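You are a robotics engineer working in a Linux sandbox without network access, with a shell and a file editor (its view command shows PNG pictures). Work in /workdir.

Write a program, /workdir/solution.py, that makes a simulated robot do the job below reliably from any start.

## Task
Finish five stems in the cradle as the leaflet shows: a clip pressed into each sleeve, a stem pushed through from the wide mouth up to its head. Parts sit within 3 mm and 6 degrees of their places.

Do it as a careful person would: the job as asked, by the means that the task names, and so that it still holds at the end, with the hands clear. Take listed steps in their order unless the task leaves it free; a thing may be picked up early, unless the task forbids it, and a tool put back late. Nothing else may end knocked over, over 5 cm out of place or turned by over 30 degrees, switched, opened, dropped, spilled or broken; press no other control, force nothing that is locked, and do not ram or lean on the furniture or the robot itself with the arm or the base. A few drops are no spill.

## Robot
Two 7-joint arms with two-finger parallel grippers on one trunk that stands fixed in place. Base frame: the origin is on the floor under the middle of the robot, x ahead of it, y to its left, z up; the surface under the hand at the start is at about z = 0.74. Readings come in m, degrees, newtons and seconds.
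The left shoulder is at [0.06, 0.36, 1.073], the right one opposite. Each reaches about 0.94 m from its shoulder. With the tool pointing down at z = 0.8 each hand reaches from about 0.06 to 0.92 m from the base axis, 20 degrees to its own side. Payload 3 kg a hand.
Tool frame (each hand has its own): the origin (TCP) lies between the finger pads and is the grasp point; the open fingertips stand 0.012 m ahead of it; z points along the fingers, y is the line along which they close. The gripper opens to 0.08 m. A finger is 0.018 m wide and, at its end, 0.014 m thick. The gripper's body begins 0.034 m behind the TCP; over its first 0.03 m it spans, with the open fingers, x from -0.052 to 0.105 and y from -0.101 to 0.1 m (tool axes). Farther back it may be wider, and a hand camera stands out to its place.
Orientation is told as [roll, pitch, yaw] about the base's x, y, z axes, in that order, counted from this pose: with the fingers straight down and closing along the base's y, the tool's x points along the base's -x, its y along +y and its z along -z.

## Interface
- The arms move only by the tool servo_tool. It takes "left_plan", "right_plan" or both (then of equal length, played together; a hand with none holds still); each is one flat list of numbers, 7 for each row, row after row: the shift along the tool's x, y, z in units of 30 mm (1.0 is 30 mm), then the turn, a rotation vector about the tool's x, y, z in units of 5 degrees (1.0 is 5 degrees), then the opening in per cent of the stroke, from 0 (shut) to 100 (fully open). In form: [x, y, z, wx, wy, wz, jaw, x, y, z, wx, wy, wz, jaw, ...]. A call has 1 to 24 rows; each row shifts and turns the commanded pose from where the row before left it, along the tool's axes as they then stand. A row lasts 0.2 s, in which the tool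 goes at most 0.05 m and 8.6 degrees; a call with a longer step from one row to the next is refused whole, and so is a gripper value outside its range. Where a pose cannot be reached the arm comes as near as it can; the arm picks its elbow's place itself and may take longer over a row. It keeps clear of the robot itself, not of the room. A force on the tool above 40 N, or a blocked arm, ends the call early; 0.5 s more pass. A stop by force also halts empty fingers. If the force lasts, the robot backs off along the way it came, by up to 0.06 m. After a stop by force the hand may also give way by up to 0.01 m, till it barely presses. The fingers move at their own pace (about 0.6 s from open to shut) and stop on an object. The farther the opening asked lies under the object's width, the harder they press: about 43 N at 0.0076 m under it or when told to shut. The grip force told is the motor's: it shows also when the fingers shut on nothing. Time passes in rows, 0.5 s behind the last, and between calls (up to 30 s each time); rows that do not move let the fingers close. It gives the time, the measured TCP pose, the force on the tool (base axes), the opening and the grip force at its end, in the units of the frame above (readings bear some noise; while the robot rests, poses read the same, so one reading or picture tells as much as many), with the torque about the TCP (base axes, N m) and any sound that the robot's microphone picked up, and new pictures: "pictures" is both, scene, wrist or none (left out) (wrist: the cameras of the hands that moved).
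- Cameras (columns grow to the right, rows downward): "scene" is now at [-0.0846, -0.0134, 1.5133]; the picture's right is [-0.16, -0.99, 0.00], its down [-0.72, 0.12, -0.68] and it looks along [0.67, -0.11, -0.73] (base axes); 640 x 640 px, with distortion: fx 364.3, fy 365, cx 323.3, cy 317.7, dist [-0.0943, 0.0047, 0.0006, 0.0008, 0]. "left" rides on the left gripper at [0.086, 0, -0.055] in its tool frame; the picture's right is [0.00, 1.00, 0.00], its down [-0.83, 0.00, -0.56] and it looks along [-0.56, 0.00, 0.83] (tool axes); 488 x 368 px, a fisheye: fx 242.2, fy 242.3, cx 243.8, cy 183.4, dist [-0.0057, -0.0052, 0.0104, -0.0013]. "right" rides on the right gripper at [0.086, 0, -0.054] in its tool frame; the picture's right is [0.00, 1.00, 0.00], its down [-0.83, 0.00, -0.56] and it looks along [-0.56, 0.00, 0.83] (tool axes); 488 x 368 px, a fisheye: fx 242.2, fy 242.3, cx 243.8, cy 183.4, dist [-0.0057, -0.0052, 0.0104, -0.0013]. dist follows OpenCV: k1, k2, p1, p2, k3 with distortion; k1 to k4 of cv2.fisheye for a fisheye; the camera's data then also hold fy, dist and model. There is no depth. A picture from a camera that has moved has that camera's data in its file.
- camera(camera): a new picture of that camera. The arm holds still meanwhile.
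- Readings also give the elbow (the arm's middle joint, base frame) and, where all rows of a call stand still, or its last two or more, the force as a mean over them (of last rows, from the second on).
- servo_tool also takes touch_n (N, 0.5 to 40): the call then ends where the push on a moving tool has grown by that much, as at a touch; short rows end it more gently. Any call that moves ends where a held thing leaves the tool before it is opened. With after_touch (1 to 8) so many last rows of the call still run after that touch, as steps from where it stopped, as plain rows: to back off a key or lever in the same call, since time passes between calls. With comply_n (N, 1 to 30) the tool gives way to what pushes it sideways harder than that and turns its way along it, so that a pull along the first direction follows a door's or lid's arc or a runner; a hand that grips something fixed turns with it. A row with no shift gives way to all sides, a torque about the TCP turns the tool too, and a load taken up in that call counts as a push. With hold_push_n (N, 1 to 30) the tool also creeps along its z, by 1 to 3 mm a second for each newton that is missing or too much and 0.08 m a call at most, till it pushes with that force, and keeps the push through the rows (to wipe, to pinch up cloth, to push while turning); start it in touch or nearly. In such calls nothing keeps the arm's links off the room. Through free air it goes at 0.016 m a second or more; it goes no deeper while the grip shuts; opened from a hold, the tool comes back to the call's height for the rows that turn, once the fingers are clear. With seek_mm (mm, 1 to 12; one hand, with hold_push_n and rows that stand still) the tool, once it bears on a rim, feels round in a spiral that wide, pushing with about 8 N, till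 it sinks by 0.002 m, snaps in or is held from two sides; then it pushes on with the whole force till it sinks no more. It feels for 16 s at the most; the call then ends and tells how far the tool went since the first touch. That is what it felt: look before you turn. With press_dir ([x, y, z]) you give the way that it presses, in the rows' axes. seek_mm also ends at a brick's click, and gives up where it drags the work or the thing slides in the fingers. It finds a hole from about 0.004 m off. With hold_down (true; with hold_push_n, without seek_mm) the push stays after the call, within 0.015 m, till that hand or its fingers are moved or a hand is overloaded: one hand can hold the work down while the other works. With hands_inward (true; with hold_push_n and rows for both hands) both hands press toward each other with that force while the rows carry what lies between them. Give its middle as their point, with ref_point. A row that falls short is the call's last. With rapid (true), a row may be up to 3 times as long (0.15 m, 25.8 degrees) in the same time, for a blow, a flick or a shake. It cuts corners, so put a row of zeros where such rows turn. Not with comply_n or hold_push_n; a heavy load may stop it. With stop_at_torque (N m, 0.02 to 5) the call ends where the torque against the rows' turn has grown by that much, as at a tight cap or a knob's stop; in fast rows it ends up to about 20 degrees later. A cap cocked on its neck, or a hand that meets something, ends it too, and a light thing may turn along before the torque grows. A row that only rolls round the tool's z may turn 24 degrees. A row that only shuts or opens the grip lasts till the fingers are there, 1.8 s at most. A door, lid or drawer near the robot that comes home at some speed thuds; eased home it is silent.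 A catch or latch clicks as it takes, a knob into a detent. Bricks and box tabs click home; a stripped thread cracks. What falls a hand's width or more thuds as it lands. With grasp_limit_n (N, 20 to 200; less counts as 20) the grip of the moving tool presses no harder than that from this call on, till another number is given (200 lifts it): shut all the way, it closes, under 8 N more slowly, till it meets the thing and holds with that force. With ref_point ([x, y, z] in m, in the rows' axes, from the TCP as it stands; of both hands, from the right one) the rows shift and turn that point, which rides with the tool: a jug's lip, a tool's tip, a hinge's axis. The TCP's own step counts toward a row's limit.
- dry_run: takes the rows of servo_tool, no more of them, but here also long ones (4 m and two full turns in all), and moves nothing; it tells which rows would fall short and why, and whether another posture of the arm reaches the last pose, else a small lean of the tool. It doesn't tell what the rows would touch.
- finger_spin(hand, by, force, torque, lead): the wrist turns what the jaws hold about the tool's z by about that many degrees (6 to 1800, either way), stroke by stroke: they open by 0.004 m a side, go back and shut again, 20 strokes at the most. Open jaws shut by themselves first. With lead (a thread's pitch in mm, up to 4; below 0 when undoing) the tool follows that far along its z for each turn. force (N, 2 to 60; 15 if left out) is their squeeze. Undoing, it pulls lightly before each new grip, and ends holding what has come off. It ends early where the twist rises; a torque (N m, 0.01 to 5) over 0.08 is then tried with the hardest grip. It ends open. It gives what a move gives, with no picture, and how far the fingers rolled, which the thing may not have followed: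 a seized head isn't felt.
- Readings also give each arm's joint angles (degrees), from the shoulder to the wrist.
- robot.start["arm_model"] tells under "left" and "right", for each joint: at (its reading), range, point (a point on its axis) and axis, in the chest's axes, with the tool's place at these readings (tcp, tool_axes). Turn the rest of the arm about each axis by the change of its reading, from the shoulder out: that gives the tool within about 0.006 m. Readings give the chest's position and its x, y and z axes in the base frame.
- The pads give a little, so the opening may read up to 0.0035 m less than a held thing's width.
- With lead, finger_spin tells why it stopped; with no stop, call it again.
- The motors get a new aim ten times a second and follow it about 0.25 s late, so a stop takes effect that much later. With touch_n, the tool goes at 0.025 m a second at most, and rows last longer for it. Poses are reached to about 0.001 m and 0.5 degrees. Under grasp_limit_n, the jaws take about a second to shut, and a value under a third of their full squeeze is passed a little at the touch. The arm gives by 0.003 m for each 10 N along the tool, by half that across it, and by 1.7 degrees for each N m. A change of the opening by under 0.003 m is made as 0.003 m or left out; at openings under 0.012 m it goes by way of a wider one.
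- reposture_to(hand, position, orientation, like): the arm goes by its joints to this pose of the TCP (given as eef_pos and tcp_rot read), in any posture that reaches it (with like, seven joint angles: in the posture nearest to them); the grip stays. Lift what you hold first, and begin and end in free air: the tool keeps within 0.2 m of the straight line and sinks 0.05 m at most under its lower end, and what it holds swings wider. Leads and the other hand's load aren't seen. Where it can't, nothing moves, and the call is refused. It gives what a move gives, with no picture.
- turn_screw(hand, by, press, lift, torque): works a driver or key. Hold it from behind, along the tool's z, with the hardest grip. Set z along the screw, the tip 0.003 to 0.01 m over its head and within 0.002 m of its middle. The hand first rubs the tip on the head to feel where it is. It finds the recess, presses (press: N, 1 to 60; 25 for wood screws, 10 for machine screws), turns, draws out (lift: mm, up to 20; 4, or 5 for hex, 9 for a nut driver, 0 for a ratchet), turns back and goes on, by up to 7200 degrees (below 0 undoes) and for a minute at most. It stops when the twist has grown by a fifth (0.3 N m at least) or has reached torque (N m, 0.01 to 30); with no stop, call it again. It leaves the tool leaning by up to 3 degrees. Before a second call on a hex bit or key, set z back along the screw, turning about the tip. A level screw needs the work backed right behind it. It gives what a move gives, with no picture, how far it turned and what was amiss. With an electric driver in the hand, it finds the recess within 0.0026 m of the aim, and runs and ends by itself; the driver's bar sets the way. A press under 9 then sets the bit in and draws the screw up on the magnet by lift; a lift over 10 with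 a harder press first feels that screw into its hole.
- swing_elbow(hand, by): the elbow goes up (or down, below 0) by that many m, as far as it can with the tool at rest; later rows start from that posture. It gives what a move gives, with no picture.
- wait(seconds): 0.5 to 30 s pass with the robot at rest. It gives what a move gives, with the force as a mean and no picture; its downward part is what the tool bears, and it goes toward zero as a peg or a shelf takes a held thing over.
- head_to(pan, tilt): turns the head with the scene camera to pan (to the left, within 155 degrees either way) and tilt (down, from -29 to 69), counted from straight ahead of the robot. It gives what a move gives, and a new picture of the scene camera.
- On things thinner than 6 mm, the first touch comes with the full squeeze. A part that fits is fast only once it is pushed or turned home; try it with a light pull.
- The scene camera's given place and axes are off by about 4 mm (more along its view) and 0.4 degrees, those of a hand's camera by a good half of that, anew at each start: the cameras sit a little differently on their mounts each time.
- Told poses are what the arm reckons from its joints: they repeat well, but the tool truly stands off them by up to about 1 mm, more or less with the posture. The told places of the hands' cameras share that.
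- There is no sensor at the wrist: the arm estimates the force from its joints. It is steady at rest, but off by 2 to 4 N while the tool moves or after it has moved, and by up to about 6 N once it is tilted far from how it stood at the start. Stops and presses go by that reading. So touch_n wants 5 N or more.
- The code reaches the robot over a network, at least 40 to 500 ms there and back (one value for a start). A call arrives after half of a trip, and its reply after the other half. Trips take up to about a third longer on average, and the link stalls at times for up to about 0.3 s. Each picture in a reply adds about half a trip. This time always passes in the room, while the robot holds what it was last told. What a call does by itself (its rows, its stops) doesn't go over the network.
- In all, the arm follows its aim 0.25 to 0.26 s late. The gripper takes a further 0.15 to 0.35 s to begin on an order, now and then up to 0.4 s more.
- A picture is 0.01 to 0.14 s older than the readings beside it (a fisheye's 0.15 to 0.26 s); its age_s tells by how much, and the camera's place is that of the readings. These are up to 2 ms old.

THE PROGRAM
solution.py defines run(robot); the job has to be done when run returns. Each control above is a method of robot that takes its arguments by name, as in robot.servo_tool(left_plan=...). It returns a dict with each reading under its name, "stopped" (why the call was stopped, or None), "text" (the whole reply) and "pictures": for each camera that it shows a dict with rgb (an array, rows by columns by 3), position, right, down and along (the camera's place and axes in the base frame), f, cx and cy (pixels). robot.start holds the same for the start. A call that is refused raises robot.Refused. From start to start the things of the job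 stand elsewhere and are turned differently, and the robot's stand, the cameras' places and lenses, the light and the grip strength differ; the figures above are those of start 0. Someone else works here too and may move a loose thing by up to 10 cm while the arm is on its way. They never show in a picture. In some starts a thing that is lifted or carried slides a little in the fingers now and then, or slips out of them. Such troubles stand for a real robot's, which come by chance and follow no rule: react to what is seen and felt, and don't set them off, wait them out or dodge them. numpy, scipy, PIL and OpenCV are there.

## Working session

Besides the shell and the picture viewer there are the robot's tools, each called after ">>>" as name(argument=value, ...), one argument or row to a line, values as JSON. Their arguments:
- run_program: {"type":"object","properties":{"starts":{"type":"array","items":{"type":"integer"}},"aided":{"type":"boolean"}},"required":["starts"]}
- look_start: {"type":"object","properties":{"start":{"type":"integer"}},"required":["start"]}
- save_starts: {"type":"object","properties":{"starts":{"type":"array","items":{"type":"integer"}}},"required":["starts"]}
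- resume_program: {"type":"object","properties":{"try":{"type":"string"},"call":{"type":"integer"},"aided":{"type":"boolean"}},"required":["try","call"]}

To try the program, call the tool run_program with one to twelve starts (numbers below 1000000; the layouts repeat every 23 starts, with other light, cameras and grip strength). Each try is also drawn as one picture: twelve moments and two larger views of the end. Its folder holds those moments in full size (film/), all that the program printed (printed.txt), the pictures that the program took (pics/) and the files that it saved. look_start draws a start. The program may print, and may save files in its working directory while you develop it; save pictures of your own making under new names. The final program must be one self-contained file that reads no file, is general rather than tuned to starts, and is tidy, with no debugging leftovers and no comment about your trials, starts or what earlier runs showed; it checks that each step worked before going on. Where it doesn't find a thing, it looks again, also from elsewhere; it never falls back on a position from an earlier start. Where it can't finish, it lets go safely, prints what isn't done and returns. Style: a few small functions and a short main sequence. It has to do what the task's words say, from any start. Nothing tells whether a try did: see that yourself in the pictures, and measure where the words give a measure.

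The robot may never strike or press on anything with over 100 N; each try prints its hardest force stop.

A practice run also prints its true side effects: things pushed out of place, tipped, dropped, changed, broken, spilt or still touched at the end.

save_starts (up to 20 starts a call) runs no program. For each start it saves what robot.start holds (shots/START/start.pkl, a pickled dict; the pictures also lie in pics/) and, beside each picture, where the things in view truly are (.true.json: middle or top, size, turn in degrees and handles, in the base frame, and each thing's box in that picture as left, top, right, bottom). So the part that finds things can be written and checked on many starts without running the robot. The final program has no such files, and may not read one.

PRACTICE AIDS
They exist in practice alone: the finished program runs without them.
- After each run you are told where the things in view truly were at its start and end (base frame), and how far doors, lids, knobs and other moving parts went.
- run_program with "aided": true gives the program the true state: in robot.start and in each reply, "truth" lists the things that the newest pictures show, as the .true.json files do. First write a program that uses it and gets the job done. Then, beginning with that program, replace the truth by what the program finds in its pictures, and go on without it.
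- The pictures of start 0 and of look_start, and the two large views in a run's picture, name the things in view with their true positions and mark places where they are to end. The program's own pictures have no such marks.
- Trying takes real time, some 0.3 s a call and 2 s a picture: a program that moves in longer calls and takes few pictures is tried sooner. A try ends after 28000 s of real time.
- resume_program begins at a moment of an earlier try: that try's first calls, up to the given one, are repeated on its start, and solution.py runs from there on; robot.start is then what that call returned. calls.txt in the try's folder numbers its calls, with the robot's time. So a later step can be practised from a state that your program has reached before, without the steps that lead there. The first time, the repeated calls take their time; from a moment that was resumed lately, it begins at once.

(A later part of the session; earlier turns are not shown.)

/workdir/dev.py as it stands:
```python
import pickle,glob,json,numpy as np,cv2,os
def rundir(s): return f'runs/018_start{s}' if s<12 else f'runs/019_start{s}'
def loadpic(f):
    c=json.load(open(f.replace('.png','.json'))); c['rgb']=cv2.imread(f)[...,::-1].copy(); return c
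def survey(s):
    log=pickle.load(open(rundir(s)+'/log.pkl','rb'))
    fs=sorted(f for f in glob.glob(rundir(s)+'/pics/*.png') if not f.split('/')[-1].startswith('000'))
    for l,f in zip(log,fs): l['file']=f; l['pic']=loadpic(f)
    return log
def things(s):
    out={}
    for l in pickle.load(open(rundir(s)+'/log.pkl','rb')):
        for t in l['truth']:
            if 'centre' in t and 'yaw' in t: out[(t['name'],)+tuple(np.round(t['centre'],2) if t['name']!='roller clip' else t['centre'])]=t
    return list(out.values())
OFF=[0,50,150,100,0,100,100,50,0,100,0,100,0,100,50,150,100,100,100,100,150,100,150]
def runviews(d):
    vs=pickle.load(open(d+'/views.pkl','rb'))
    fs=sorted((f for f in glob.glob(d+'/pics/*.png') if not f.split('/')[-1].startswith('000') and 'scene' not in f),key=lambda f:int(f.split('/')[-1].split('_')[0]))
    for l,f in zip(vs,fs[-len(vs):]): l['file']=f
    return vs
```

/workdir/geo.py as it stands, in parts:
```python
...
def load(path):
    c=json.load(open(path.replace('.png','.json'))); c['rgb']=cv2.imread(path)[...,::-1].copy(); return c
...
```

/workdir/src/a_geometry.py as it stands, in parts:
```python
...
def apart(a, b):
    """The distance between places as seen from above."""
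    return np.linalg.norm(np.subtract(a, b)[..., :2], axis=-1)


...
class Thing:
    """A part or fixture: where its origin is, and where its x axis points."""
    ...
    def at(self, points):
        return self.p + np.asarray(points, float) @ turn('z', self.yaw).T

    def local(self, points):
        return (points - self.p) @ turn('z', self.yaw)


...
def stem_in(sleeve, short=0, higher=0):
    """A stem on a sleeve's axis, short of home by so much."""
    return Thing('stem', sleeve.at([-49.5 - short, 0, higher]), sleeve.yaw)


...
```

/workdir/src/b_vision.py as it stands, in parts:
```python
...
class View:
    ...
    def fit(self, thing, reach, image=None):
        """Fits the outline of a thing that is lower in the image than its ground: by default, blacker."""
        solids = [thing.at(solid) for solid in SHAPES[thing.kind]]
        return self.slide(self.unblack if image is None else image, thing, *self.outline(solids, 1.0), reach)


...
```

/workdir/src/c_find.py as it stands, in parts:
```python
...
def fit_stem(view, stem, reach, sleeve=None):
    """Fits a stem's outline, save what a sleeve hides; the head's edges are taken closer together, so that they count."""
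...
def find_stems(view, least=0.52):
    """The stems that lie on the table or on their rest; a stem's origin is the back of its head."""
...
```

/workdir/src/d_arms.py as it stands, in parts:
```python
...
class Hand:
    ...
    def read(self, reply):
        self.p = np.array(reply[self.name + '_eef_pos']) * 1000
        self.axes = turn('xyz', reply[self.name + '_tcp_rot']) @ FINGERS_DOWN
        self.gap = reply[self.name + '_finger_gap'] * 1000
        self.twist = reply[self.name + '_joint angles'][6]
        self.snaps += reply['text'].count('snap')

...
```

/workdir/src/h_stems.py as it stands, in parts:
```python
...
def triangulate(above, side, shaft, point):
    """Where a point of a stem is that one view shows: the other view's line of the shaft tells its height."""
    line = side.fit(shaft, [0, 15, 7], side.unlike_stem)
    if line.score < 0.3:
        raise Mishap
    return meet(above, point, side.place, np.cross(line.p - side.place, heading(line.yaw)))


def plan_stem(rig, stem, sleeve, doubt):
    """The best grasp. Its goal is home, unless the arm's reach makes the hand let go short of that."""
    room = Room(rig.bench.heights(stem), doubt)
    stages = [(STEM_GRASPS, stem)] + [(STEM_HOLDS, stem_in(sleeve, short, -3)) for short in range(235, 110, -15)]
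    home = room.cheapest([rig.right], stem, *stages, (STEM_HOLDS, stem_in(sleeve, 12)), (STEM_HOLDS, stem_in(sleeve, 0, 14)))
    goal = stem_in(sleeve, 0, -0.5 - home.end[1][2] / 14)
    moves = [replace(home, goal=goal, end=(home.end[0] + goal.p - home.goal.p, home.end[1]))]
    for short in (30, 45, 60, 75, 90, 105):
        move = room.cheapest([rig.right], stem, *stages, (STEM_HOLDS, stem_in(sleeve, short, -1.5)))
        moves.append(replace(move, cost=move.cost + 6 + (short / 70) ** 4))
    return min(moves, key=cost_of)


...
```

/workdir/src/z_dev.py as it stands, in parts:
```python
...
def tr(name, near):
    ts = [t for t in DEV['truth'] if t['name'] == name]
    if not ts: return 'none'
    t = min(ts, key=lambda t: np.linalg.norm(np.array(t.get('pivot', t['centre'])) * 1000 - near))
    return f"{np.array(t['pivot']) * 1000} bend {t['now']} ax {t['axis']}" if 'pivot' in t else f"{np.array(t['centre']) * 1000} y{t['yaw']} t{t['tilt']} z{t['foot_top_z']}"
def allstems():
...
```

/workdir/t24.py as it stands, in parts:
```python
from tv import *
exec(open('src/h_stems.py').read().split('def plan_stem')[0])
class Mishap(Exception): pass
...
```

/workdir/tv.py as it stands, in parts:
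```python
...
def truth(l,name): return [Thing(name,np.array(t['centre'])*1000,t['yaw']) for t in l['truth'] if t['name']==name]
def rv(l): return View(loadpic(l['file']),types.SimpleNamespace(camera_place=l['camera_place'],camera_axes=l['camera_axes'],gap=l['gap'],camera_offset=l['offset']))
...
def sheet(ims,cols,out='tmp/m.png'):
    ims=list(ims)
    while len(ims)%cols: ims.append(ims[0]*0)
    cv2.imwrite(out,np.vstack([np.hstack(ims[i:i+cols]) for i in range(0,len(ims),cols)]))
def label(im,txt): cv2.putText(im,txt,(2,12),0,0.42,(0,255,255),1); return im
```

```bash
cd /workdir && grep -E "##|stopped|reach" runs/036_start14/notes.txt | cut -c1-250; echo; sed -n '/^\[9[2-5]/p' runs/036_start14/notes.txt | cut -c1-200
```

```text
[474] ## choose_stem n4 mid [ 797.8 -196.9  755. ] -2.3 s0.56 rolled 0 true [ 797 -199  755] y-2 t0 | [ 794 -234  755] y-4 t0 | [ 791 -270  755] y-5 t0 | [ 787 -306  755] y-6 t0 | [ 784 -341  755] y-8 t0 12s
[480] ## take True gap 10.9 8s
[480] ## fetch_stem 4.1 [ 90.2 -20.  -12. ] short -0 20s
[487] ## swing_stem True 24s
[495] ## sight_tip [862.9 -90.7 775. ] [864.2 -68.7 775.3] true [ 888. -317.  755.] bend 8.0 ax [0.0, 0.0, 1.0] | [ 862. -193.  776.] y89.0 t13 z[0.77, 0.782] | [860. -18. 776.] y90.0 t0 z[0.767, 0.784] bend -3 22s
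[498] r 19 [ 857.5 -254.3  784.5] [-12.7 -19.6  95.4] F [ 0.4 -0.1  0.5] gap 10.8 {'touch_n': 7} stopped in row 15 (right hand): the force on the tool changed by as much as was asked; the commanded pose now lies on the row's line, as far along as the
[498] ## enter False 29s
[507] ## sight_tip [856.4 -87.5 778.9] [857.4 -66.1 779.2] true [ 888. -317.  755.] bend 8.0 ax [0.0, 0.0, 1.0] | [ 858. -193.  778.] y91.0 t12 z[0.77, 0.786] | [859. -20. 777.] y89.0 t2 z[0.767, 0.786] bend -3 19s
[509] ## enter True 27s
[513] r 1 [858.5 -67.9 785. ] [-12.6 -18.6  94.5] F [ 0.1 -1.2  1.4] gap 10.8 {'touch_n': 7} stopped in row 1 (right hand): the force on the tool changed by as much as was asked; the commanded pose now lies on the row's line, as far along as the tool
[513] ## thread held [-0.  -0.8  0.7] 73s
[519] ## sight_head short 1.1 flat True mid [859.6  35.7 775.5] 90.5 s0.58 true [860.  35. 774.] y90.0 t0 z[0.77, 0.778] sleeve [860. -16. 776.] y90.0 t0 z[0.767, 0.784] 4s
[519] ## insert_stem done 123s
[525] ## choose_stem n3 mid [ 794.5 -233.1  755. ] -4.3 s0.63 rolled 0 true [860  35 774] y90 t0 | [ 794 -234  755] y-4 t0 | [ 791 -270  755] y-5 t0 | [ 787 -306  755] y-6 t0 | [ 784 -341  755] y-8 t0 8s
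[530] ## take True gap 10.9 7s
[530] ## fetch_stem 1.9 [ 90.4 -20.    0. ] short -0 16s
[536] ## swing_stem True 17s
[544] ## sight_tip [819.  -92.6 773.8] [833.7 -75.9 773.8] true none | [ 818. -194.  775.] y90.0 t0 z[0.771, 0.779] | [815. -18. 776.] y90.0 t0 z[0.767, 0.784] bend -41 26s
[546] ## enter True 35s
[549] ## thread held [ 1.3 -0.3 -0.8] 48s
[555] ## sight_head short 0.8 flat True mid [814.6  36.1 775.5] 90.7 s0.57 true [815.  35. 774.] y90.0 t0 z[0.77, 0.778] sleeve [815. -16. 776.] y90.0 t0 z[0.767, 0.784] 4s
[555] ## insert_stem done 89s
[562] ## choose_stem n2 mid [ 791.5 -269.4  755. ] -5.2 s0.70 rolled 0 true [860  35 774] y90 t0 | [815  35 774] y90 t0 | [ 790 -270  755] y-5 t0 | [ 787 -305  755] y-5 t0 | [ 601 -323  744] y30 t0 8s
[568] ## take True gap 10.8 7s
[568] ## fetch_stem 2.0 [ 90.2 -26.    0. ] short -0 16s
[576] ## swing_stem True 16s
[584] ## MISHAP in sight_tip
[584] ## MISHAP in enter
[584] ## MISHAP in thread
[593] ## swing_stem True 19s
[595] ## put_back  22s
[595] ## MISHAP in insert_stem
[601] ## check_sleeves [[0.5, 0.9], [-0.6, 0.0], [-1.0, 0.6], [-1.0, -0.2], [-0.9, 1.1]] 4s
[601] ## recover  8s
[608] ## choose_stem n2 mid [ 789.8 -270.1  755. ] -5.4 s0.67 rolled 0 true [860  35 774] y90 t0 | [815  35 774] y90 t0 | [ 791 -270  755] y-6 t0 | [ 787 -305  755] y-5 t0 | [ 601 -323  744] y30 t0 8s
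[615] ## take True gap 10.8 7s
[615] ## fetch_stem 2.0 [ 90.2 -26.    0. ] short -0 15s
[622] ## swing_stem True 14s
[630] ## sight_tip [771.4 -92.  775.1] [781.5 -72.4 775.1] true none | [ 771. -193.  776.] y90.0 t0 z[0.771, 0.781] | [770. -17. 776.] y90.0 t0 z[0.767, 0.784] bend -27 17s
[635] ## enter True 26s
[637] ## thread held [ 0.8 -0.1 -0.5] 34s
[643] ## sight_head short 0.4 flat True mid [769.7  36.1 775.5] 90.3 s0.52 true [770.  35. 774.] y90.0 t0 z[0.77, 0.778] sleeve [770. -16. 776.] y90.0 t0 z[0.767, 0.784] 4s
[643] ## insert_stem done 69s
[650] ## choose_stem n1 mid [ 788.2 -304.4  755. ] -5.3 s0.67 rolled 0 true [860  35 774] y90 t0 | [815  35 774] y90 t0 | [770  35 774] y90 t0 | [ 787 -305  755] y-5 t0 | [ 601 -323  744] y30 t0 9s
[658] ## take True gap 10.8 11s
[658] ## fetch_stem 0.8 [ 90.2 -26.    0. ] short -0 20s
[665] ## swing_stem True 21s
[673] ## sight_tip [729.  -93.8 775.9] [739.9 -74.8 775.9] true [ 689. -273.  743.] bend -46.2 ax [0.01, 0.0, 1.0] | [ 727. -195.  776.] y89.0 t0 z[0.771, 0.78] | [725. -17. 776.] y90.0 t0 z[0.767, 0.784] bend -30 21s
[679] ## enter True 31s
[681] ## thread held [ 2.3  0.1 -0.1] 41s
[687] ## sight_head short 0.6 flat True mid [724.7  35.6 775.5] 90.6 s0.61 true [724.  35. 774.] y91.0 t0 z[0.77, 0.778] sleeve [725. -16. 776.] y91.0 t0 z[0.767, 0.784] 4s
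[687] ## insert_stem done 89s
[720] ## choose_stem n1 NONE true [860  35 774] y90 t0 | [815  35 774] y90 t0 | [770  35 774] y90 t0 | [724  35 774] y91 t0 | [ 601 -323  744] y30 t0 13s
[727] ## choose_stem n1 NONE true [860  35 774] y90 t0 | [815  35 774] y90 t0 | [770  35 774] y90 t0 | [724  35 774] y91 t0 | [ 601 -323  744] y30 t0 7s
[734] ## choose_stem n1 NONE true [860  35 774] y90 t0 | [815  35 774] y90 t0 | [770  35 774] y90 t0 | [724  35 774] y91 t0 | [ 601 -323  744] y30 t0 7s
[737] ## choose_stem n0 NONE true [860  35 774] y90 t0 | [815  35 774] y90 t0 | [770  35 774] y90 t0 | [724  35 774] y91 t0 | [ 601 -323  744] y30 t0 3s
[770] ## choose_stem n1 mid [ 601.4 -322.8  743.9] 30.0 s0.51 rolled 0 true [860  35 774] y90 t0 | [815  35 774] y90 t0 | [770  35 774] y90 t0 | [724  35 774] y91 t0 | [ 601 -323  744] y30 t0 11s
[777] ## take True gap 10.9 7s
[777] ## fetch_stem 2.1 [90.2 -7.  -2. ] short -0 114s
[787] ## swing_stem True 14s
[795] ## MISHAP in sight_tip
[795] ## MISHAP in enter
[795] ## MISHAP in thread
[804] r 1 [ 513.5 -372.9  753.1] [-0.2 -7.2 30.1] F [ 1.1 -0.8  2. ] gap 10.9 {'touch_n': 6} stopped in row 1 (right hand): the force on the tool changed by as much as was asked; the commanded pose now lies on the row's line, as far along as the tool
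[804] ## swing_stem True 14s
[806] ## put_back  16s
[806] ## MISHAP in insert_stem
[810] r 15 [693.1 -70.7 852.7] [ 0.2 19.6 94.5] F [ 0.8  0.8 -0.7] gap 80.0   ['right hand out of reach, approached as far as the arm can: row 11 (row 11: joint 1 at its end (1 is at the shoulder); short by 0.013 m and 3.0 degrees)']
[811] r 7 [693.2 -71.  853.3] [ 0.1 19.7 94.3] F [ 0.3  0.1 -0.2] gap 80.0   ['right hand out of reach, approached as far as the arm can: row 3 (row 3: joint 1 at its end (1 is at the shoulder); short by 0.03 m and 1.0 degrees)']
[811] ## check_sleeves [[0.5, 0.9], [-0.6, 0.0], [-1.0, 0.6], [-1.0, -0.2], [-0.9, 1.1]] 3s
[811] ## recover  6s
[818] ## choose_stem n1 mid [ 601.1 -322.1  743. ] 30.4 s0.64 rolled 0 true [860  35 774] y90 t0 | [815  35 774] y90 t0 | [770  35 774] y90 t0 | [724  35 774] y91 t0 | [ 600 -322  744] y30 t0 7s
[825] ## take True gap 10.9 7s
[825] ## fetch_stem 2.1 [90.2  0.   0. ] short -0 13s
[832] ## swing_stem True 12s
[840] ## MISHAP in sight_tip
[840] ## MISHAP in enter
[840] ## MISHAP in thread
[849] ## swing_stem True 13s
[851] ## put_back  15s
[851] ## MISHAP in insert_stem
[855] r 15 [691.5 -69.1 852.8] [ 0.  20.1 94.8] F [ 0.6 -0.3 -0.1] gap 80.0   ['right hand out of reach, approached as far as the arm can: row 11 (row 11: joint 1 at its end (1 is at the shoulder); short by 0.015 m and 3.0 degrees)']
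[856] r 7 [691.5 -69.6 852.5] [-0.1 20.1 94.2] F [ 0.9 -0.7  0.6] gap 80.0   ['right hand out of reach, approached as far as the arm can: row 3 (row 3: joint 1 at its end (1 is at the shoulder); short by 0.029 m and 1.0 degrees)']
[856] ## check_sleeves [[0.5, 0.9], [-0.6, 0.0], [-1.0, 0.6], [-1.0, -0.2], [-0.9, 1.1]] 3s
[856] ## recover  6s
[863] ## choose_stem n1 mid [ 600.8 -321.7  743. ] 30.9 s0.63 rolled 0 true [860  35 774] y90 t0 | [815  35 774] y90 t0 | [770  35 774] y90 t0 | [724  35 774] y91 t0 | [ 600 -322  744] y31 t0 7s
[869] ## take True gap 10.9 6s
[869] ## fetch_stem 2.1 [90.2  0.   0. ] short -0 13s
[874] ## swing_stem True 11s
[882] ## MISHAP in sight_tip
[882] ## MISHAP in enter
[882] ## MISHAP in thread
[889] ## swing_stem True 12s
[891] ## put_back  14s
[891] ## MISHAP in insert_stem
[895] r 15 [692.6 -69.3 853.2] [-0.1 20.1 95.1] F [ 0.5 -0.7  0.4] gap 80.0   ['right hand out of reach, approached as far as the arm can: row 11 (row 11: joint 1 at its end (1 is at the shoulder); short by 0.013 m and 3.0 degrees)']
[896] r 7 [693.  -69.5 853.5] [-0.1 20.  94.6] F [ 0.7  0.3 -0.4] gap 80.0   ['right hand out of reach, approached as far as the arm can: row 3 (row 3: joint 1 at its end (1 is at the shoulder); short by 0.029 m and 1.0 degrees)']
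[896] ## check_sleeves [[0.5, 0.9], [-0.6, 0.0], [-1.0, 0.6], [-1.0, -0.2], [-0.9, 1.1]] 3s
[896] ## recover  6s
[903] ## choose_stem n1 mid [ 597.5 -319.6  741.7] 31.2 s0.59 rolled 1 true [860  35 774] y90 t0 | [815  35 774] y90 t0 | [770  35 774] y90 t0 | [724  35 774] y91 t0 | [ 597 -320  743] y31 t45 7s
[908] r 1 [ 582.8 -327.2  758.2] [ -0.2   0.1 -88.8] F [-0.6 -1.   2.1] gap 0.0 {'touch_n': 6} stopped in row 1 (right hand): the force on the tool changed by as much as was asked; the commanded pose now lies on the row's line, as far along as the to
[909] ## drag  7s
[909] ## roll_stem 1 7s
[916] ## choose_stem n1 mid [ 594.8 -320.2  741.7] 31.0 s0.59 rolled 1 true [860  35 774] y90 t0 | [815  35 774] y90 t0 | [770  35 774] y90 t0 | [724  35 774] y91 t0 | [ 597 -320  743] y31 t45 6s
[919] r 1 [ 579.5 -327.   757.9] [  0.   -0.1 -88.9] F [ 0.8 -0.7  2.6] gap 0.0 {'touch_n': 6} stopped in row 1 (right hand): the force on the tool changed by as much as was asked; the commanded pose now lies on the row's line, as far along as the to
[922] ## drag  6s
[922] ## roll_stem 1 6s
[929] ## choose_stem n1 mid [ 597.3 -322.2  743.3] 31.2 s0.64 rolled 0 true [860  35 774] y90 t0 | [815  35 774] y90 t0 | [770  35 774] y90 t0 | [724  35 774] y91 t0 | [ 598 -323  744] y31 t0 6s
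[935] ## take True gap 10.9 6s
[935] ## fetch_stem 2.4 [90.2  0.   0. ] short -0 39s
[940] ## swing_stem True 11s
[948] ## sight_tip [682.6 -92.2 773.8] [686.1 -70.2 773.8] true none | [ 681. -193.  776.] y90.0 t1 z[0.771, 0.781] | [680. -17. 776.] y90.0 t0 z[0.767, 0.784] bend -9 15s
[951] ## enter True 22s
[953] ## thread held [ 4.4 -0.1 -1. ] 30s
[956] r 6 [678.9 -25.  816.1] [ 0.   9.1 90.9] F [1.3 0.6 0.8] gap 80.0   ['right hand out of reach, approached as far as the arm can: row 4 (row 4: joint 1 at its end (1 is at the shoulder); short by 0.014 m and 4.0 degrees)']
[957] r 9 [680.  -26.1 817.3] [ 0.   9.3 90.9] F [ 1.6  0.  -0.4] gap 80.0   ['right hand out of reach, approached as far as the arm can: row 3 (row 3: joint 1 at its end (1 is at the shoulder); short by 0.019 m and 7.0 degrees)']
[958] ## END bare sleeve [860 -16 776] y90 t0 | [815 -16 776] y90 t0 | [770 -16 776] y90 t0 | [725 -16 776] y91 t0 | [680 -17 776] y90 t0
[958] ## END roller clip [860 -14 784] y91 t0 | [815 -14 784] y92 t0 | [770 -14 784] y90 t0 | [725 -14 784] y91 t0 | [680 -15 784] y91 t0
[958] ## END bare stem [860  35 774] y90 t0 | [815  35 774] y90 t0 | [770  35 774] y90 t0 | [724  35 774] y91 t0 | [ 681 -193  776] y90 t1
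[958] ## real 819

[920] r 2 [ 579.5 -327.   757.8] [  0.1  -0.1 -89. ] F [-2.3 -1.6  9.1] gap 0.0   
[921] r 3 [ 582.2 -331.4  758.8] [  0.   -0.2 -89. ] F [-4.1  0.3 10.3] gap 0.0   
[922] r 2 [ 582.3 -331.7  774.3] [  0.   -0.1 -88.9] F [ 0.7 -0.8  0.2] gap 0.0   
[922] ## drag  6s
[922] ## roll_stem 1 6s
[923] r 6 [ 570.6 -394.7  857.7] [  0.2  20.1 -89.6] F [0.3 0.3 2.6] gap 80.0   
[924] r 2 [ 570.8 -394.7  857.7] [  0.2  20.  -89.6] F [0.3 0.2 2.5] gap 80.0   
[926] r 9 [ 605.2 -467.8  816.8] [  0.4  50.  -59.4] F [0.3 0.9 2.6] gap 80.0   
[927] r 1 [ 605.2 -467.3  788.7] [  0.3  50.  -59.5] F [ 0.8 -1.4  3.2] gap 80.0 {'touch_n': 8}  
[928] r 2 [ 605.2 -467.4  788.9] [  0.3  49.9 -59.5] F [ 0.9 -1.4  3.4] gap 80.0   
[929] ## choose_stem n1 mid [ 597.3 -322.2  743.3] 31.2 s0.64 rolled 0 true [860  35 774] y90 t0 | [815  35 774] y90 t0 | [770  35 774] y90 t0 | [724  35 774] y91 t0 | [ 598 -323  744] y31 t0 6s
[930] r 17 [ 511.9 -373.9  814.4] [-0.3 -0.3 31.5] F [ 1.4 -0.3  0.4] gap 17.0   
[931] r 2 [ 511.7 -373.9  760.9] [-0.3 -0.3 31.4] F [ 1.6 -0.2  2.6] gap 17.0 {'touch_n': 6}  
[932] r 2 [ 511.5 -374.   762. ] [-0.3 -0.3 31.4] F [0.6 0.1 1.8] gap 17.0   
[933] r 1 [ 511.7 -374.1  752.8] [-0.2 -0.3 31.4] F [ 1.9 -0.3  1.4] gap 17.0 {'touch_n': 6}  
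[934] r 1 [ 511.6 -374.   752.7] [-0.2 -0.3 31.4] F [1.9 0.  1.6] gap 10.9 {'grasp_limit_n': 30}  
[935] r 3 [ 511.9 -374.1  777.4] [-0.2 -0.3 31.4] F [ 0.7 -0.2 -0.7] gap 10.9   
[935] ## take True gap 10.9 6s
[935] ## fetch_stem 2.4 [90.2  0.   0. ] short -0 39s
[936] r 24 [ 559.7 -368.5  914.9] [-0.1 -0.2 90.2] F [ 0.7 -0.3  1.5] gap 10.9   
[937] r 6 [ 679.9 -354.5  914.9] [-0.1 -0.1 90.2] F [-0.3 -1.3  0.3] gap 10.9   
[938] r 10 [ 680.2 -293.9  797.4] [-0.1 -0.1 90.2] F [ 1.3 -0.6  0.8] gap 10.9   
[939] r 1 [ 680.4 -294.2  794.2] [-0.1 -0.2 90.2] F [ 1.6 -0.5  2. ] gap 10.9 {'touch_n': 6}  
[940] r 1 [ 680.6 -294.2  785.1] [-0.1 -0.1 90.2] F [0.8 0.  2.1] gap 10.9 {'touch_n': 6}  
[940] ## swing_stem True 11s
[941] l 21 [625.3 -78.7 833.8] [  0.1  20.2 165.6] F [ 0.5 -0.3 -2.7] gap 80.0   
[942] l 2 [625.4 -78.5 833.9] [  0.1  20.2 165.6] F [ 0.4 -0.5 -2.9] gap 80.0   
[944] l 7 [558.  -92.2 820.2] [  0.1  50.3 165.8] F [-0.3 -1.4 -3.1] gap 80.0   
[945] l 1 [557.7 -92.7 813.6] [  0.1  50.3 165.7] F [-0.2 -2.3 -0.8] gap 80.0 {'touch_n': 8}  
[946] l 2 [557.8 -92.5 813.5] [  0.   50.2 165.7] F [-0.2 -2.2 -0.7] gap 80.0   
[948] l 21 [ 477.4  541.3 1022. ] [   0.4    0.1 -145.9] F [ 2.   0.7 -1.8] gap 80.0   
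[948] ## sight_tip [682.6 -92.2 773.8] [686.1 -70.2 773.8] true none | [ 681. -193.  776.] y90.0 t1 z[0.771, 0.781] | [680. -17. 776.] y90.0 t0 z[0.767, 0.784] bend -9 15s
[949] r 3 [ 676.3 -284.   785.9] [-0.1 -0.6 91.2] F [ 1.4 -1.1  0.9] gap 10.9   
[950] r 2 [ 675.4 -283.9  784.5] [-0.1 -0.6 91.2] F [ 0.  -0.8  0. ] gap 10.9   
[951] r 20 [ 679.3 -229.5  784.8] [-0.1 -0.6 91.2] F [ 1.  -2.1  1.3] gap 10.9 {'touch_n': 7}  
[951] ## enter True 22s
[952] r 4 [679.6 -78.4 784. ] [-0.1 -0.6 91.1] F [-0.5 -1.3  0.3] gap 10.9 {'touch_n': 7}  
[953] r 1 [679.5 -62.1 784. ] [-0.1 -0.6 91.2] F [ 0.7 -0.8  0.7] gap 10.9 {'touch_n': 7}  
[953] ## thread held [ 4.4 -0.1 -1. ] 30s
[954] r 1 [679.6 -62.3 784.1] [-0.1 -0.6 91.2] F [ 0.6 -0.7  0.8] gap 16.9   
[955] r 4 [679.  -62.2 809.4] [-0.1 -0.6 91.2] F [ 1.4 -0.2 -0.4] gap 16.9   
[956] r 6 [678.9 -25.  816.1] [ 0.   9.1 90.9] F [1.3 0.6 0.8] gap 80.0   ['right hand out of reach, approached as far as the arm can: row 4 (row 4: joint 1 at its end (1 is at the shoulder); short by
[957] r 9 [680.  -26.1 817.3] [ 0.   9.3 90.9] F [ 1.6  0.  -0.4] gap 80.0   ['right hand out of reach, approached as far as the arm can: row 3 (row 3: joint 1 at its end (1 is at the shoulder); short
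[958] r 19 [ 478.2 -538.8 1020.1] [-0.3  0.2 90.9] F [ 1.1 -0.3  0.7] gap 80.0   
[958] ## END bare sleeve [860 -16 776] y90 t0 | [815 -16 776] y90 t0 | [770 -16 776] y90 t0 | [725 -16 776] y91 t0 | [680 -17 776] y90 t0
[958] ## END roller clip [860 -14 784] y91 t0 | [815 -14 784] y92 t0 | [770 -14 784] y90 t0 | [725 -14 784] y91 t0 | [680 -15 784] y91 t0
[958] ## END bare stem [860  35 774] y90 t0 | [815  35 774] y90 t0 | [770  35 774] y90 t0 | [724  35 774] y91 t0 | [ 681 -193  776] y90 t1
[958] ## real 819
```

```bash
cd /workdir && ls runs/036_start14 && tail -5 runs/036_start14/calls.txt | cut -c1-300; python - <<'E'
import pickle,numpy as np
st=pickle.load(open('shots/14/start.pkl','rb'))
for h in ('left','right'):
    m=st['arm_model'][h]; print(h,{k:np.round(v,3).tolist() for k,v in m.items()})
from tv import *
vs={l['call']:l for l in runviews('runs/036_start14')}
print([(c,l['hand'][0]) for c,l in vs.items()])
ims=[label(cv2.resize(cv2.imread(vs[c]['file']),None,fx=1.3,fy=1.3,interpolation=cv2.INTER_CUBIC),str(c)) for c in (539,543,579,583,790,794)]
sheet(ims,2)
E
```

```text
calls.txt
cp_467.txt
cp_519.txt
cp_555.txt
cp_601.txt
cp_643.txt
cp_687.txt
cp_811.txt
cp_856.txt
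cp_896.txt
film
film.png
notes.txt
pics
printed.txt
solution.py
views.pkl
954 1664.6 s servo_tool
955 1666.0 s servo_tool
956 1667.8 s servo_tool
957 1669.1 s servo_tool
958 1673.8 s servo_toolTraceback (most recent call last):
  File "<stdin>", line 4, in <module>
    return _wrapfunc(a, 'round', decimals=decimals, out=out)
    return _wrapit(obj, method, *args, **kwds)
    result = getattr(arr, method)(*args, **kwds)
numpy._core._exceptions._UFuncOutputCastingError: Cannot cast ufunc 'multiply' output from dtype('float64') to dtype('bool') with casting rule 'same_kind'
```

View /workdir/tmp/m.png

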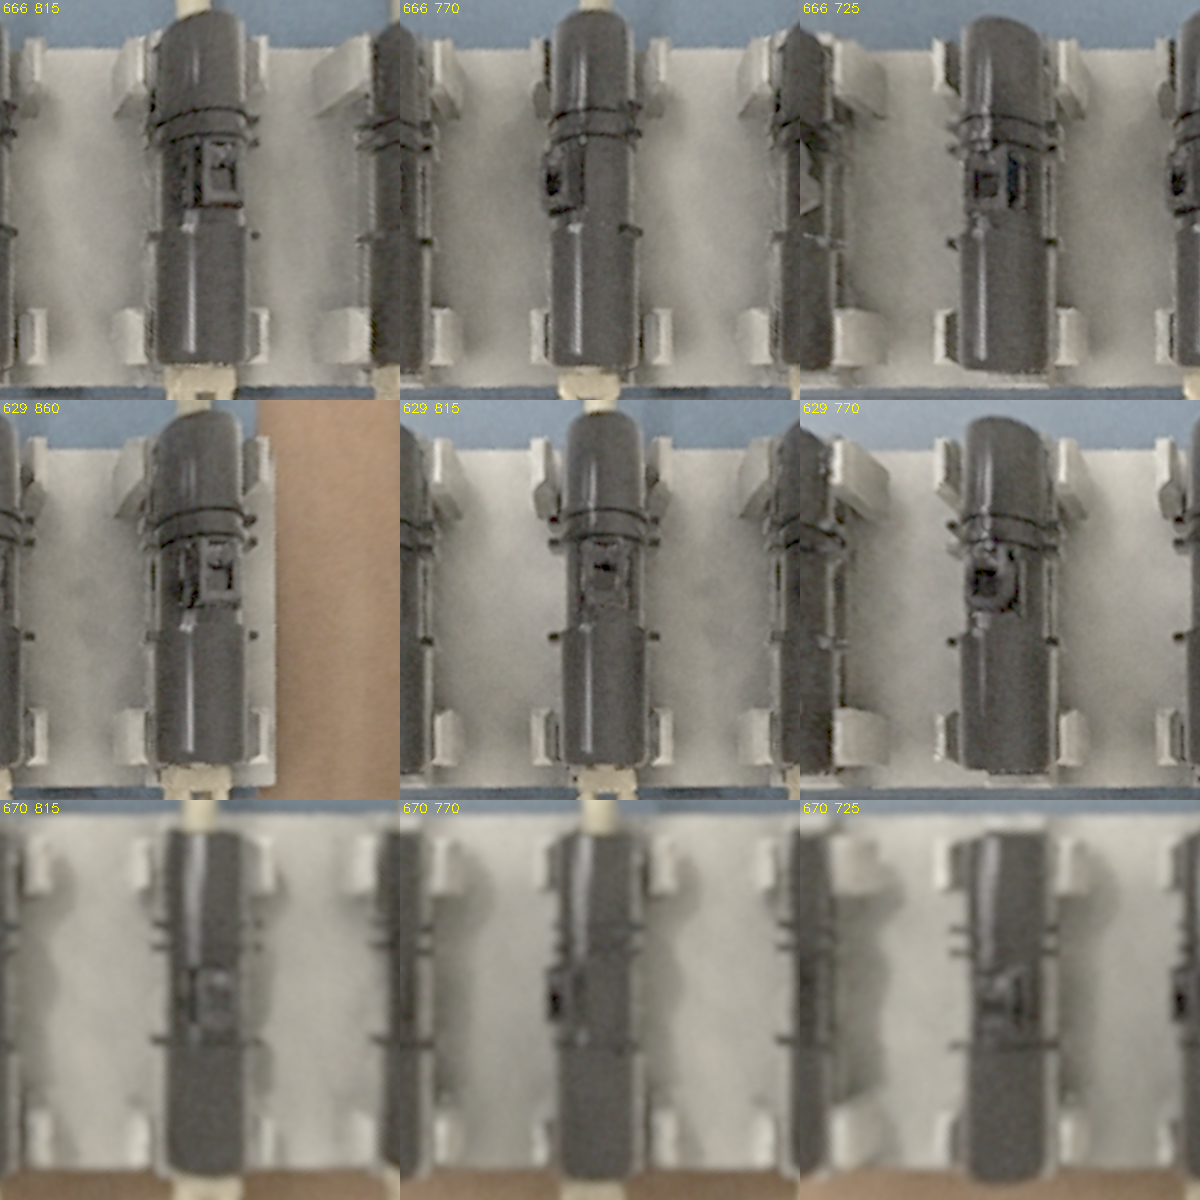

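```bash
cd /workdir && python - <<'E'
import pickle,numpy as np
st=pickle.load(open('shots/14/start.pkl','rb'))
for h in ('left','right'):
    m=st['arm_model'][h]; print(h,m)
from tv import *
vs={l['call']:l for l in runviews('runs/036_start14')}
print([(c,l['hand'][0]) for c,l in vs.items()])
ims=[label(cv2.resize(cv2.imread(vs[c]['file']),None,fx=1.3,fy=1.3,interpolation=cv2.INTER_CUBIC),str(c)) for c in (539,543,579,583,790,794)]
sheet(ims,2)
for c,l in vs.items():
    if 520<c<565: print(c,[(np.round(np.array(t['centre'])*1000).astype(int).tolist(),t.get('tilt')) for t in l['truth'] if t['name']=='bare stem'])
E
```

```text
left {'at': [4.67, -7.18, 3.23, 122.99, 0.46, 64.17, 7.69], 'range': [[-164.0, 164.0], [-99.0, 99.0], [-164.0, 164.0], [6.0, 174.0], [-164.0, 164.0], [-33.0, 179.0], [-209.0, 119.0]], 'point': [[0.06, 0.36, 0.0], [0.06, 0.36, 0.0], [0.0206, 0.3632, 0.3135], [0.1017, 0.3519, 0.3238], [0.4798, 0.3003, 0.2308], [0.4798, 0.3003, 0.2308], [0.567, 0.2885, 0.1238]], 'axis': [[0.0, 0.0, -1.0], [0.0814, 0.9967, 0.0], [0.1246, -0.0102, -0.9922], [0.1371, 0.9905, 0.0071], [-0.8921, 0.1204, 0.4356], [0.1337, 0.991, -0.0001], [-0.0001, 0.0001, 1.0]], 'slides': [False, False, False, False, False, False, False], 'tcp': [0.567, 0.2885, 0.0238], 'tool_axes': [[-1.0, -0.0002, -0.0001], [-0.0002, 1.0, -0.0001], [0.0001, -0.0001, -1.0]]}
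right {'at': [13.52, -5.06, 5.26, 125.87, 0.55, 59.14, 18.51], 'range': [[-164.0, 164.0], [-99.0, 99.0], [-164.0, 164.0], [6.0, 174.0], [-164.0, 164.0], [-33.0, 179.0], [-209.0, 119.0]], 'point': [[0.06, -0.36, 0.0], [0.06, -0.36, 0.0], [0.0329, -0.3665, 0.3148], [0.1107, -0.34, 0.322], [0.4633, -0.2213, 0.1961], [0.4633, -0.2213, 0.1961], [0.5468, -0.1934, 0.0891]], 'axis': [[0.0, 0.0, 1.0], [-0.2338, 0.9723, 0.0], [-0.0858, -0.0206, 0.9961], [-0.3217, 0.9468, -0.0081], [0.8144, 0.2723, -0.5124], [-0.3171, 0.9484, 0.0001], [0.0004, 0.0003, -1.0]], 'slides': [False, False, False, False, False, False, False], 'tcp': [0.5468, -0.1933, -0.0109], 'tool_axes': [[-1.0, 0.0004, -0.0004], [0.0004, 1.0, 0.0003], [0.0004, 0.0003, -1.0]]}
[(471, 'r'), (474, 'r'), (490, 'l'), (494, 'l'), (502, 'l'), (506, 'l'), (519, 'r'), (522, 'r'), (525, 'r'), (539, 'l'), (543, 'l'), (555, 'r'), (558, 'r'), (562, 'r'), (579, 'l'), (583, 'l'), (598, 'r'), (601, 'r'), (604, 'r'), (608, 'r'), (625, 'l'), (629, 'l'), (643, 'r'), (646, 'r'), (650, 'r'), (668, 'l'), (672, 'l'), (687, 'r'), (690, 'r'), (693, 'r'), (696, 'r'), (699, 'r'), (703, 'l'), (706, 'l'), (709, 'l'), (712, 'l'), (716, 'r'), (720, 'r'), (723, 'r'), (727, 'r'), (730, 'r'), (734, 'r'), (737, 'r'), (740, 'r'), (743, 'r'), (746, 'r'), (749, 'r'), (753, 'l'), (756, 'l'), (759, 'l'), (762, 'l'), (766, 'r'), (770, 'r'), (790, 'l'), (794, 'l'), (809, 'r'), (814, 'r'), (818, 'r'), (835, 'l'), (839, 'l'), (854, 'r'), (859, 'r'), (863, 'r'), (877, 'l'), (881, 'l'), (894, 'r'), (899, 'r'), (903, 'r'), (912, 'r'), (916, 'r'), (925, 'r'), (929, 'r'), (943, 'l'), (947, 'l')]
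522 [([860, 35, 774], 0), ([794, -234, 755], 0), ([791, -270, 755], 0), ([787, -306, 755], 0), ([784, -341, 755], 0)]
525 [([860, 35, 774], 0), ([794, -234, 755], 0), ([791, -270, 755], 0), ([787, -306, 755], 0), ([784, -341, 755], 0)]
539 [([860, 35, 774], 0), ([818, -194, 775], 0), ([791, -270, 755], 0), ([787, -306, 755], 0), ([784, -341, 755], 0)]
543 [([860, 35, 774], 0), ([818, -194, 775], 0), ([791, -270, 755], 0), ([787, -306, 755], 0), ([784, -341, 755], 0)]
555 [([860, 35, 774], 0), ([815, 35, 774], 0), ([790, -270, 755], 0), ([787, -305, 755], 0), ([601, -323, 744], 0)]
558 [([860, 35, 774], 0), ([815, 35, 774], 0), ([790, -270, 755], 0), ([787, -305, 755], 0), ([601, -323, 744], 0)]
562 [([860, 35, 774], 0), ([815, 35, 774], 0), ([790, -270, 755], 0), ([787, -305, 755], 0), ([601, -323, 744], 0)]
```

View /workdir/tmp/m.png

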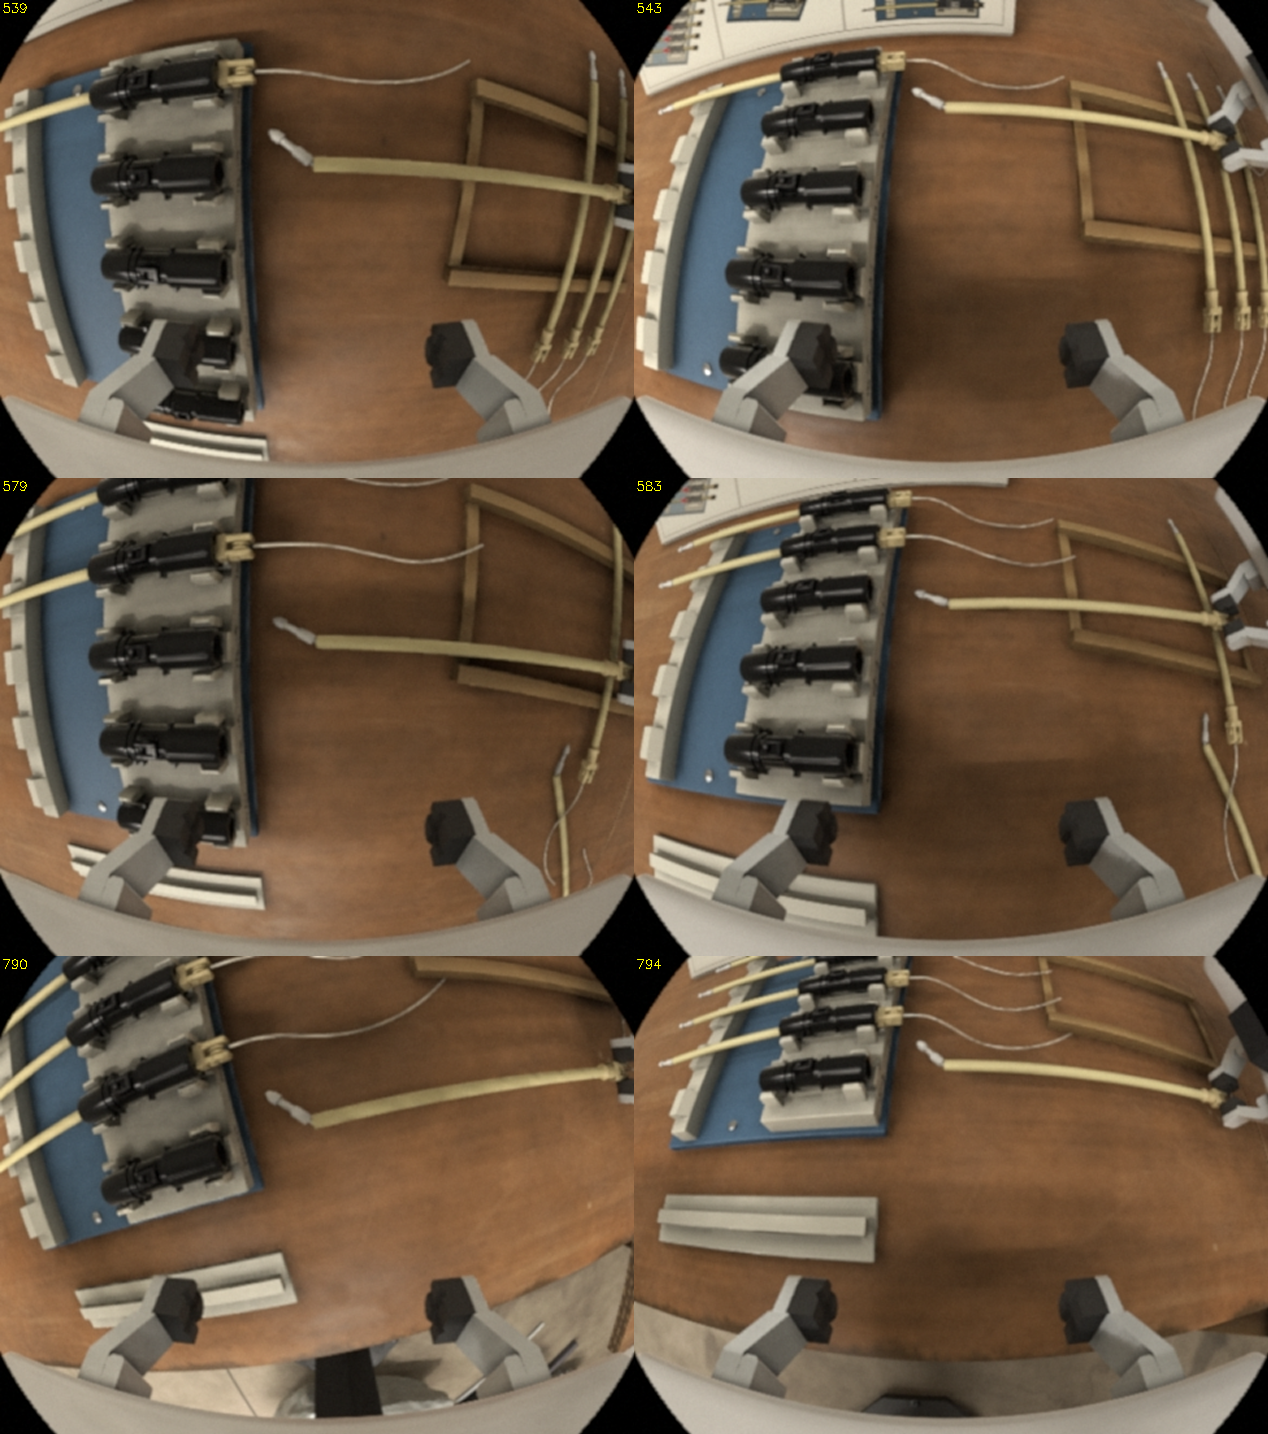

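```bash
cd /workdir && cat > t26.py <<'E'
from tv import *
exec(open('src/h_stems.py').read().split('def plan_stem')[0])
class Mishap(Exception): pass
vs={l['call']:l for l in runviews('runs/036_start14')}
for a,b,x in ((490,494,860),(502,506,860),(539,543,815),(579,583,770),(625,629,770),(668,672,725),(790,794,680),(835,839,680),(877,881,680),(943,947,680)):
    t=[t for t in vs[b]['truth'] if t['name']=='bare stem' and abs(t['yaw']-90)<20 and t['centre'][1]<-0.1][0]
    sleeve=Thing('sleeve',np.array([x,-17.5,775.5]),90); expected=stem_in(sleeve,228)
    above,side=rv(vs[a]),rv(vs[b])
    sa,sb=[v.fit(sleeve,[3,3,0]) for v in (above,side)]
    line = above.fit(Thing('shaft', expected.at([140, 0, 0]), expected.yaw), [0, 15, 5], above.unlike_stem)
    tip = max((above.fit(Thing('tip', line.at([63, 0, 0]), line.yaw + bend), [12, 0, 8], above.warmth) for bend in range(-72, 73, 12)), key=score_of)
    l2=side.fit(line, [0, 15, 7], side.unlike_stem)
    h=triangulate(above, side, line, tip.p)
    print(a,t['centre'],t['tilt'],t['foot_top_z'],'hinge',h,'bend %.0f'%(tip.yaw-line.yaw),'shifts',(sa.p-sleeve.p)[:2],(sb.p-sleeve.p)[:2],'scores sl %.2f %.2f line %.2f %.2f tip %.2f'%(sa.score,sb.score,line.score,l2.score,tip.score))
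for a,b in ((716,720),(723,727),(730,734),(766,770),(814,818)):
    above,side=rv(vs[a]),rv(vs[b])
    for stem in find_stems(above,0.45):
        if stem.p[1]>-200: continue
        t=min(truth(vs[a],'bare stem'),key=lambda t:apart(t.p,stem.at([101.5,0,0])))
        l2=side.fit(Thing('shaft', stem.at([88, 0, 0]), stem.yaw), [0, 15, 7], side.unlike_stem)
        p=triangulate(above, side, Thing('shaft', stem.at([88, 0, 0]), stem.yaw), stem.p)
        s2=replace(stem,p=p); seen=fit_stem(side, fit_stem(side, s2, [14, 0, 0]), [2, 2, 1]); lp=s2.local(side.place)
        print(a,'err',stem.at([101.5,0,0])-t.p,'yaw %.1f'%stem.yaw,'s%.2f'%stem.score,'l2 %.2f'%l2.score,'tri',s2.at([101.5,0,0])-t.p,'seen',seen.at([101.5,0,0])-t.p,'s%.2f'%seen.score,'v%.0f'%np.degrees(np.arctan2(lp[1],lp[2])),'cam',stem.local(above.place))
ims=[label(cv2.resize(cv2.imread(vs[c]['file']),None,fx=1.3,fy=1.3,interpolation=cv2.INTER_CUBIC),str(c)) for c in (716,720,766,770)]
sheet(ims,2)
E
python t26.py
```

```text
490 [0.862, -0.193, 0.776] 13 [0.77, 0.782] hinge [864.  -91.9 776.4] bend -3 shifts [ 0.6 -0.5] [ 1.7 -0.1] scores sl 0.53 0.73 line 0.57 0.66 tip 0.40
502 [0.858, -0.193, 0.778] 12 [0.77, 0.786] hinge [856.4 -90.8 781.3] bend -4 shifts [-0.7 -2.3] [ 1.4 -2.4] scores sl 0.53 0.73 line 0.52 0.64 tip 0.35
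539 [0.818, -0.194, 0.775] 0 [0.771, 0.779] hinge [819.7 -92.2 774.7] bend -41 shifts [1. 0.] [ 1.5 -0.3] scores sl 0.53 0.71 line 0.61 0.69 tip 0.36
579 [0.771, -0.196, 0.767] 5 [0.753, 0.78] hinge [770.4 -96.6 760.9] bend -33 shifts [ 0.5 -0.1] [ 1.7 -0.1] scores sl 0.53 0.73 line 0.65 0.64 tip 0.27
625 [0.771, -0.193, 0.776] 0 [0.771, 0.781] hinge [772.3 -91.  776. ] bend -27 shifts [0.6 0.1] [1.5 0.4] scores sl 0.55 0.70 line 0.62 0.61 tip 0.40
668 [0.727, -0.195, 0.776] 0 [0.771, 0.78] hinge [728.6 -93.  777. ] bend -30 shifts [ 0.2 -0.1] [ 1.1 -0.2] scores sl 0.56 0.73 line 0.63 0.60 tip 0.35
790 [0.681, -0.195, 0.775] 2 [0.77, 0.781] hinge [682.1 -92.3 775.5] bend -55 shifts [-0.2 -0.1] [1.2 0.4] scores sl 0.49 0.73 line 0.52 0.64 tip 0.27
835 [0.68, -0.196, 0.77] 4 [0.759, 0.781] hinge [677.6 -93.6 766.5] bend -56 shifts [-0.2 -0.2] [ 0.6 -0.4] scores sl 0.52 0.71 line 0.54 0.63 tip 0.23
877 [0.681, -0.196, 0.776] 1 [0.771, 0.781] hinge [681.4 -92.7 776.2] bend -53 shifts [-0.1 -0.3] [0.8 0. ] scores sl 0.50 0.70 line 0.51 0.63 tip 0.27
943 [0.681, -0.193, 0.776] 1 [0.771, 0.781] hinge [683.1 -91.6 774.8] bend -8 shifts [-0.2 -0.3] [ 0.7 -0.5] scores sl 0.51 0.71 line 0.51 0.64 tip 0.39
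723 err [260.3  58.4  11. ] yaw 83.9 s0.50 l2 0.39 tri [260.2  56.7   7.9] seen [258.4  55.2   7.9] s0.22 v41 cam [110.4   2.6 199.8]
730 err [260.   57.3  11. ] yaw 83.9 s0.50 l2 0.38 tri [259.8  56.2   8.3] seen [258.1  55.2   8.3] s0.22 v41 cam [ 78.3  -0.8 201.2]
766 err [ 4.2  0.2 11. ] yaw 30.0 s0.51 l2 0.64 tri [-7.  -4.  -0.1] seen [ 0.1  0.7 -0.1] s0.75 v39 cam [190.1 -31.6 177.5]
814 err [ 3.4  1.4 11. ] yaw 30.4 s0.64 l2 0.63 tri [ 0.  -0.7 -1. ] seen [ 1.1 -0.1 -1. ] s0.73 v38 cam [ 65.7   1.3 199.7]
```

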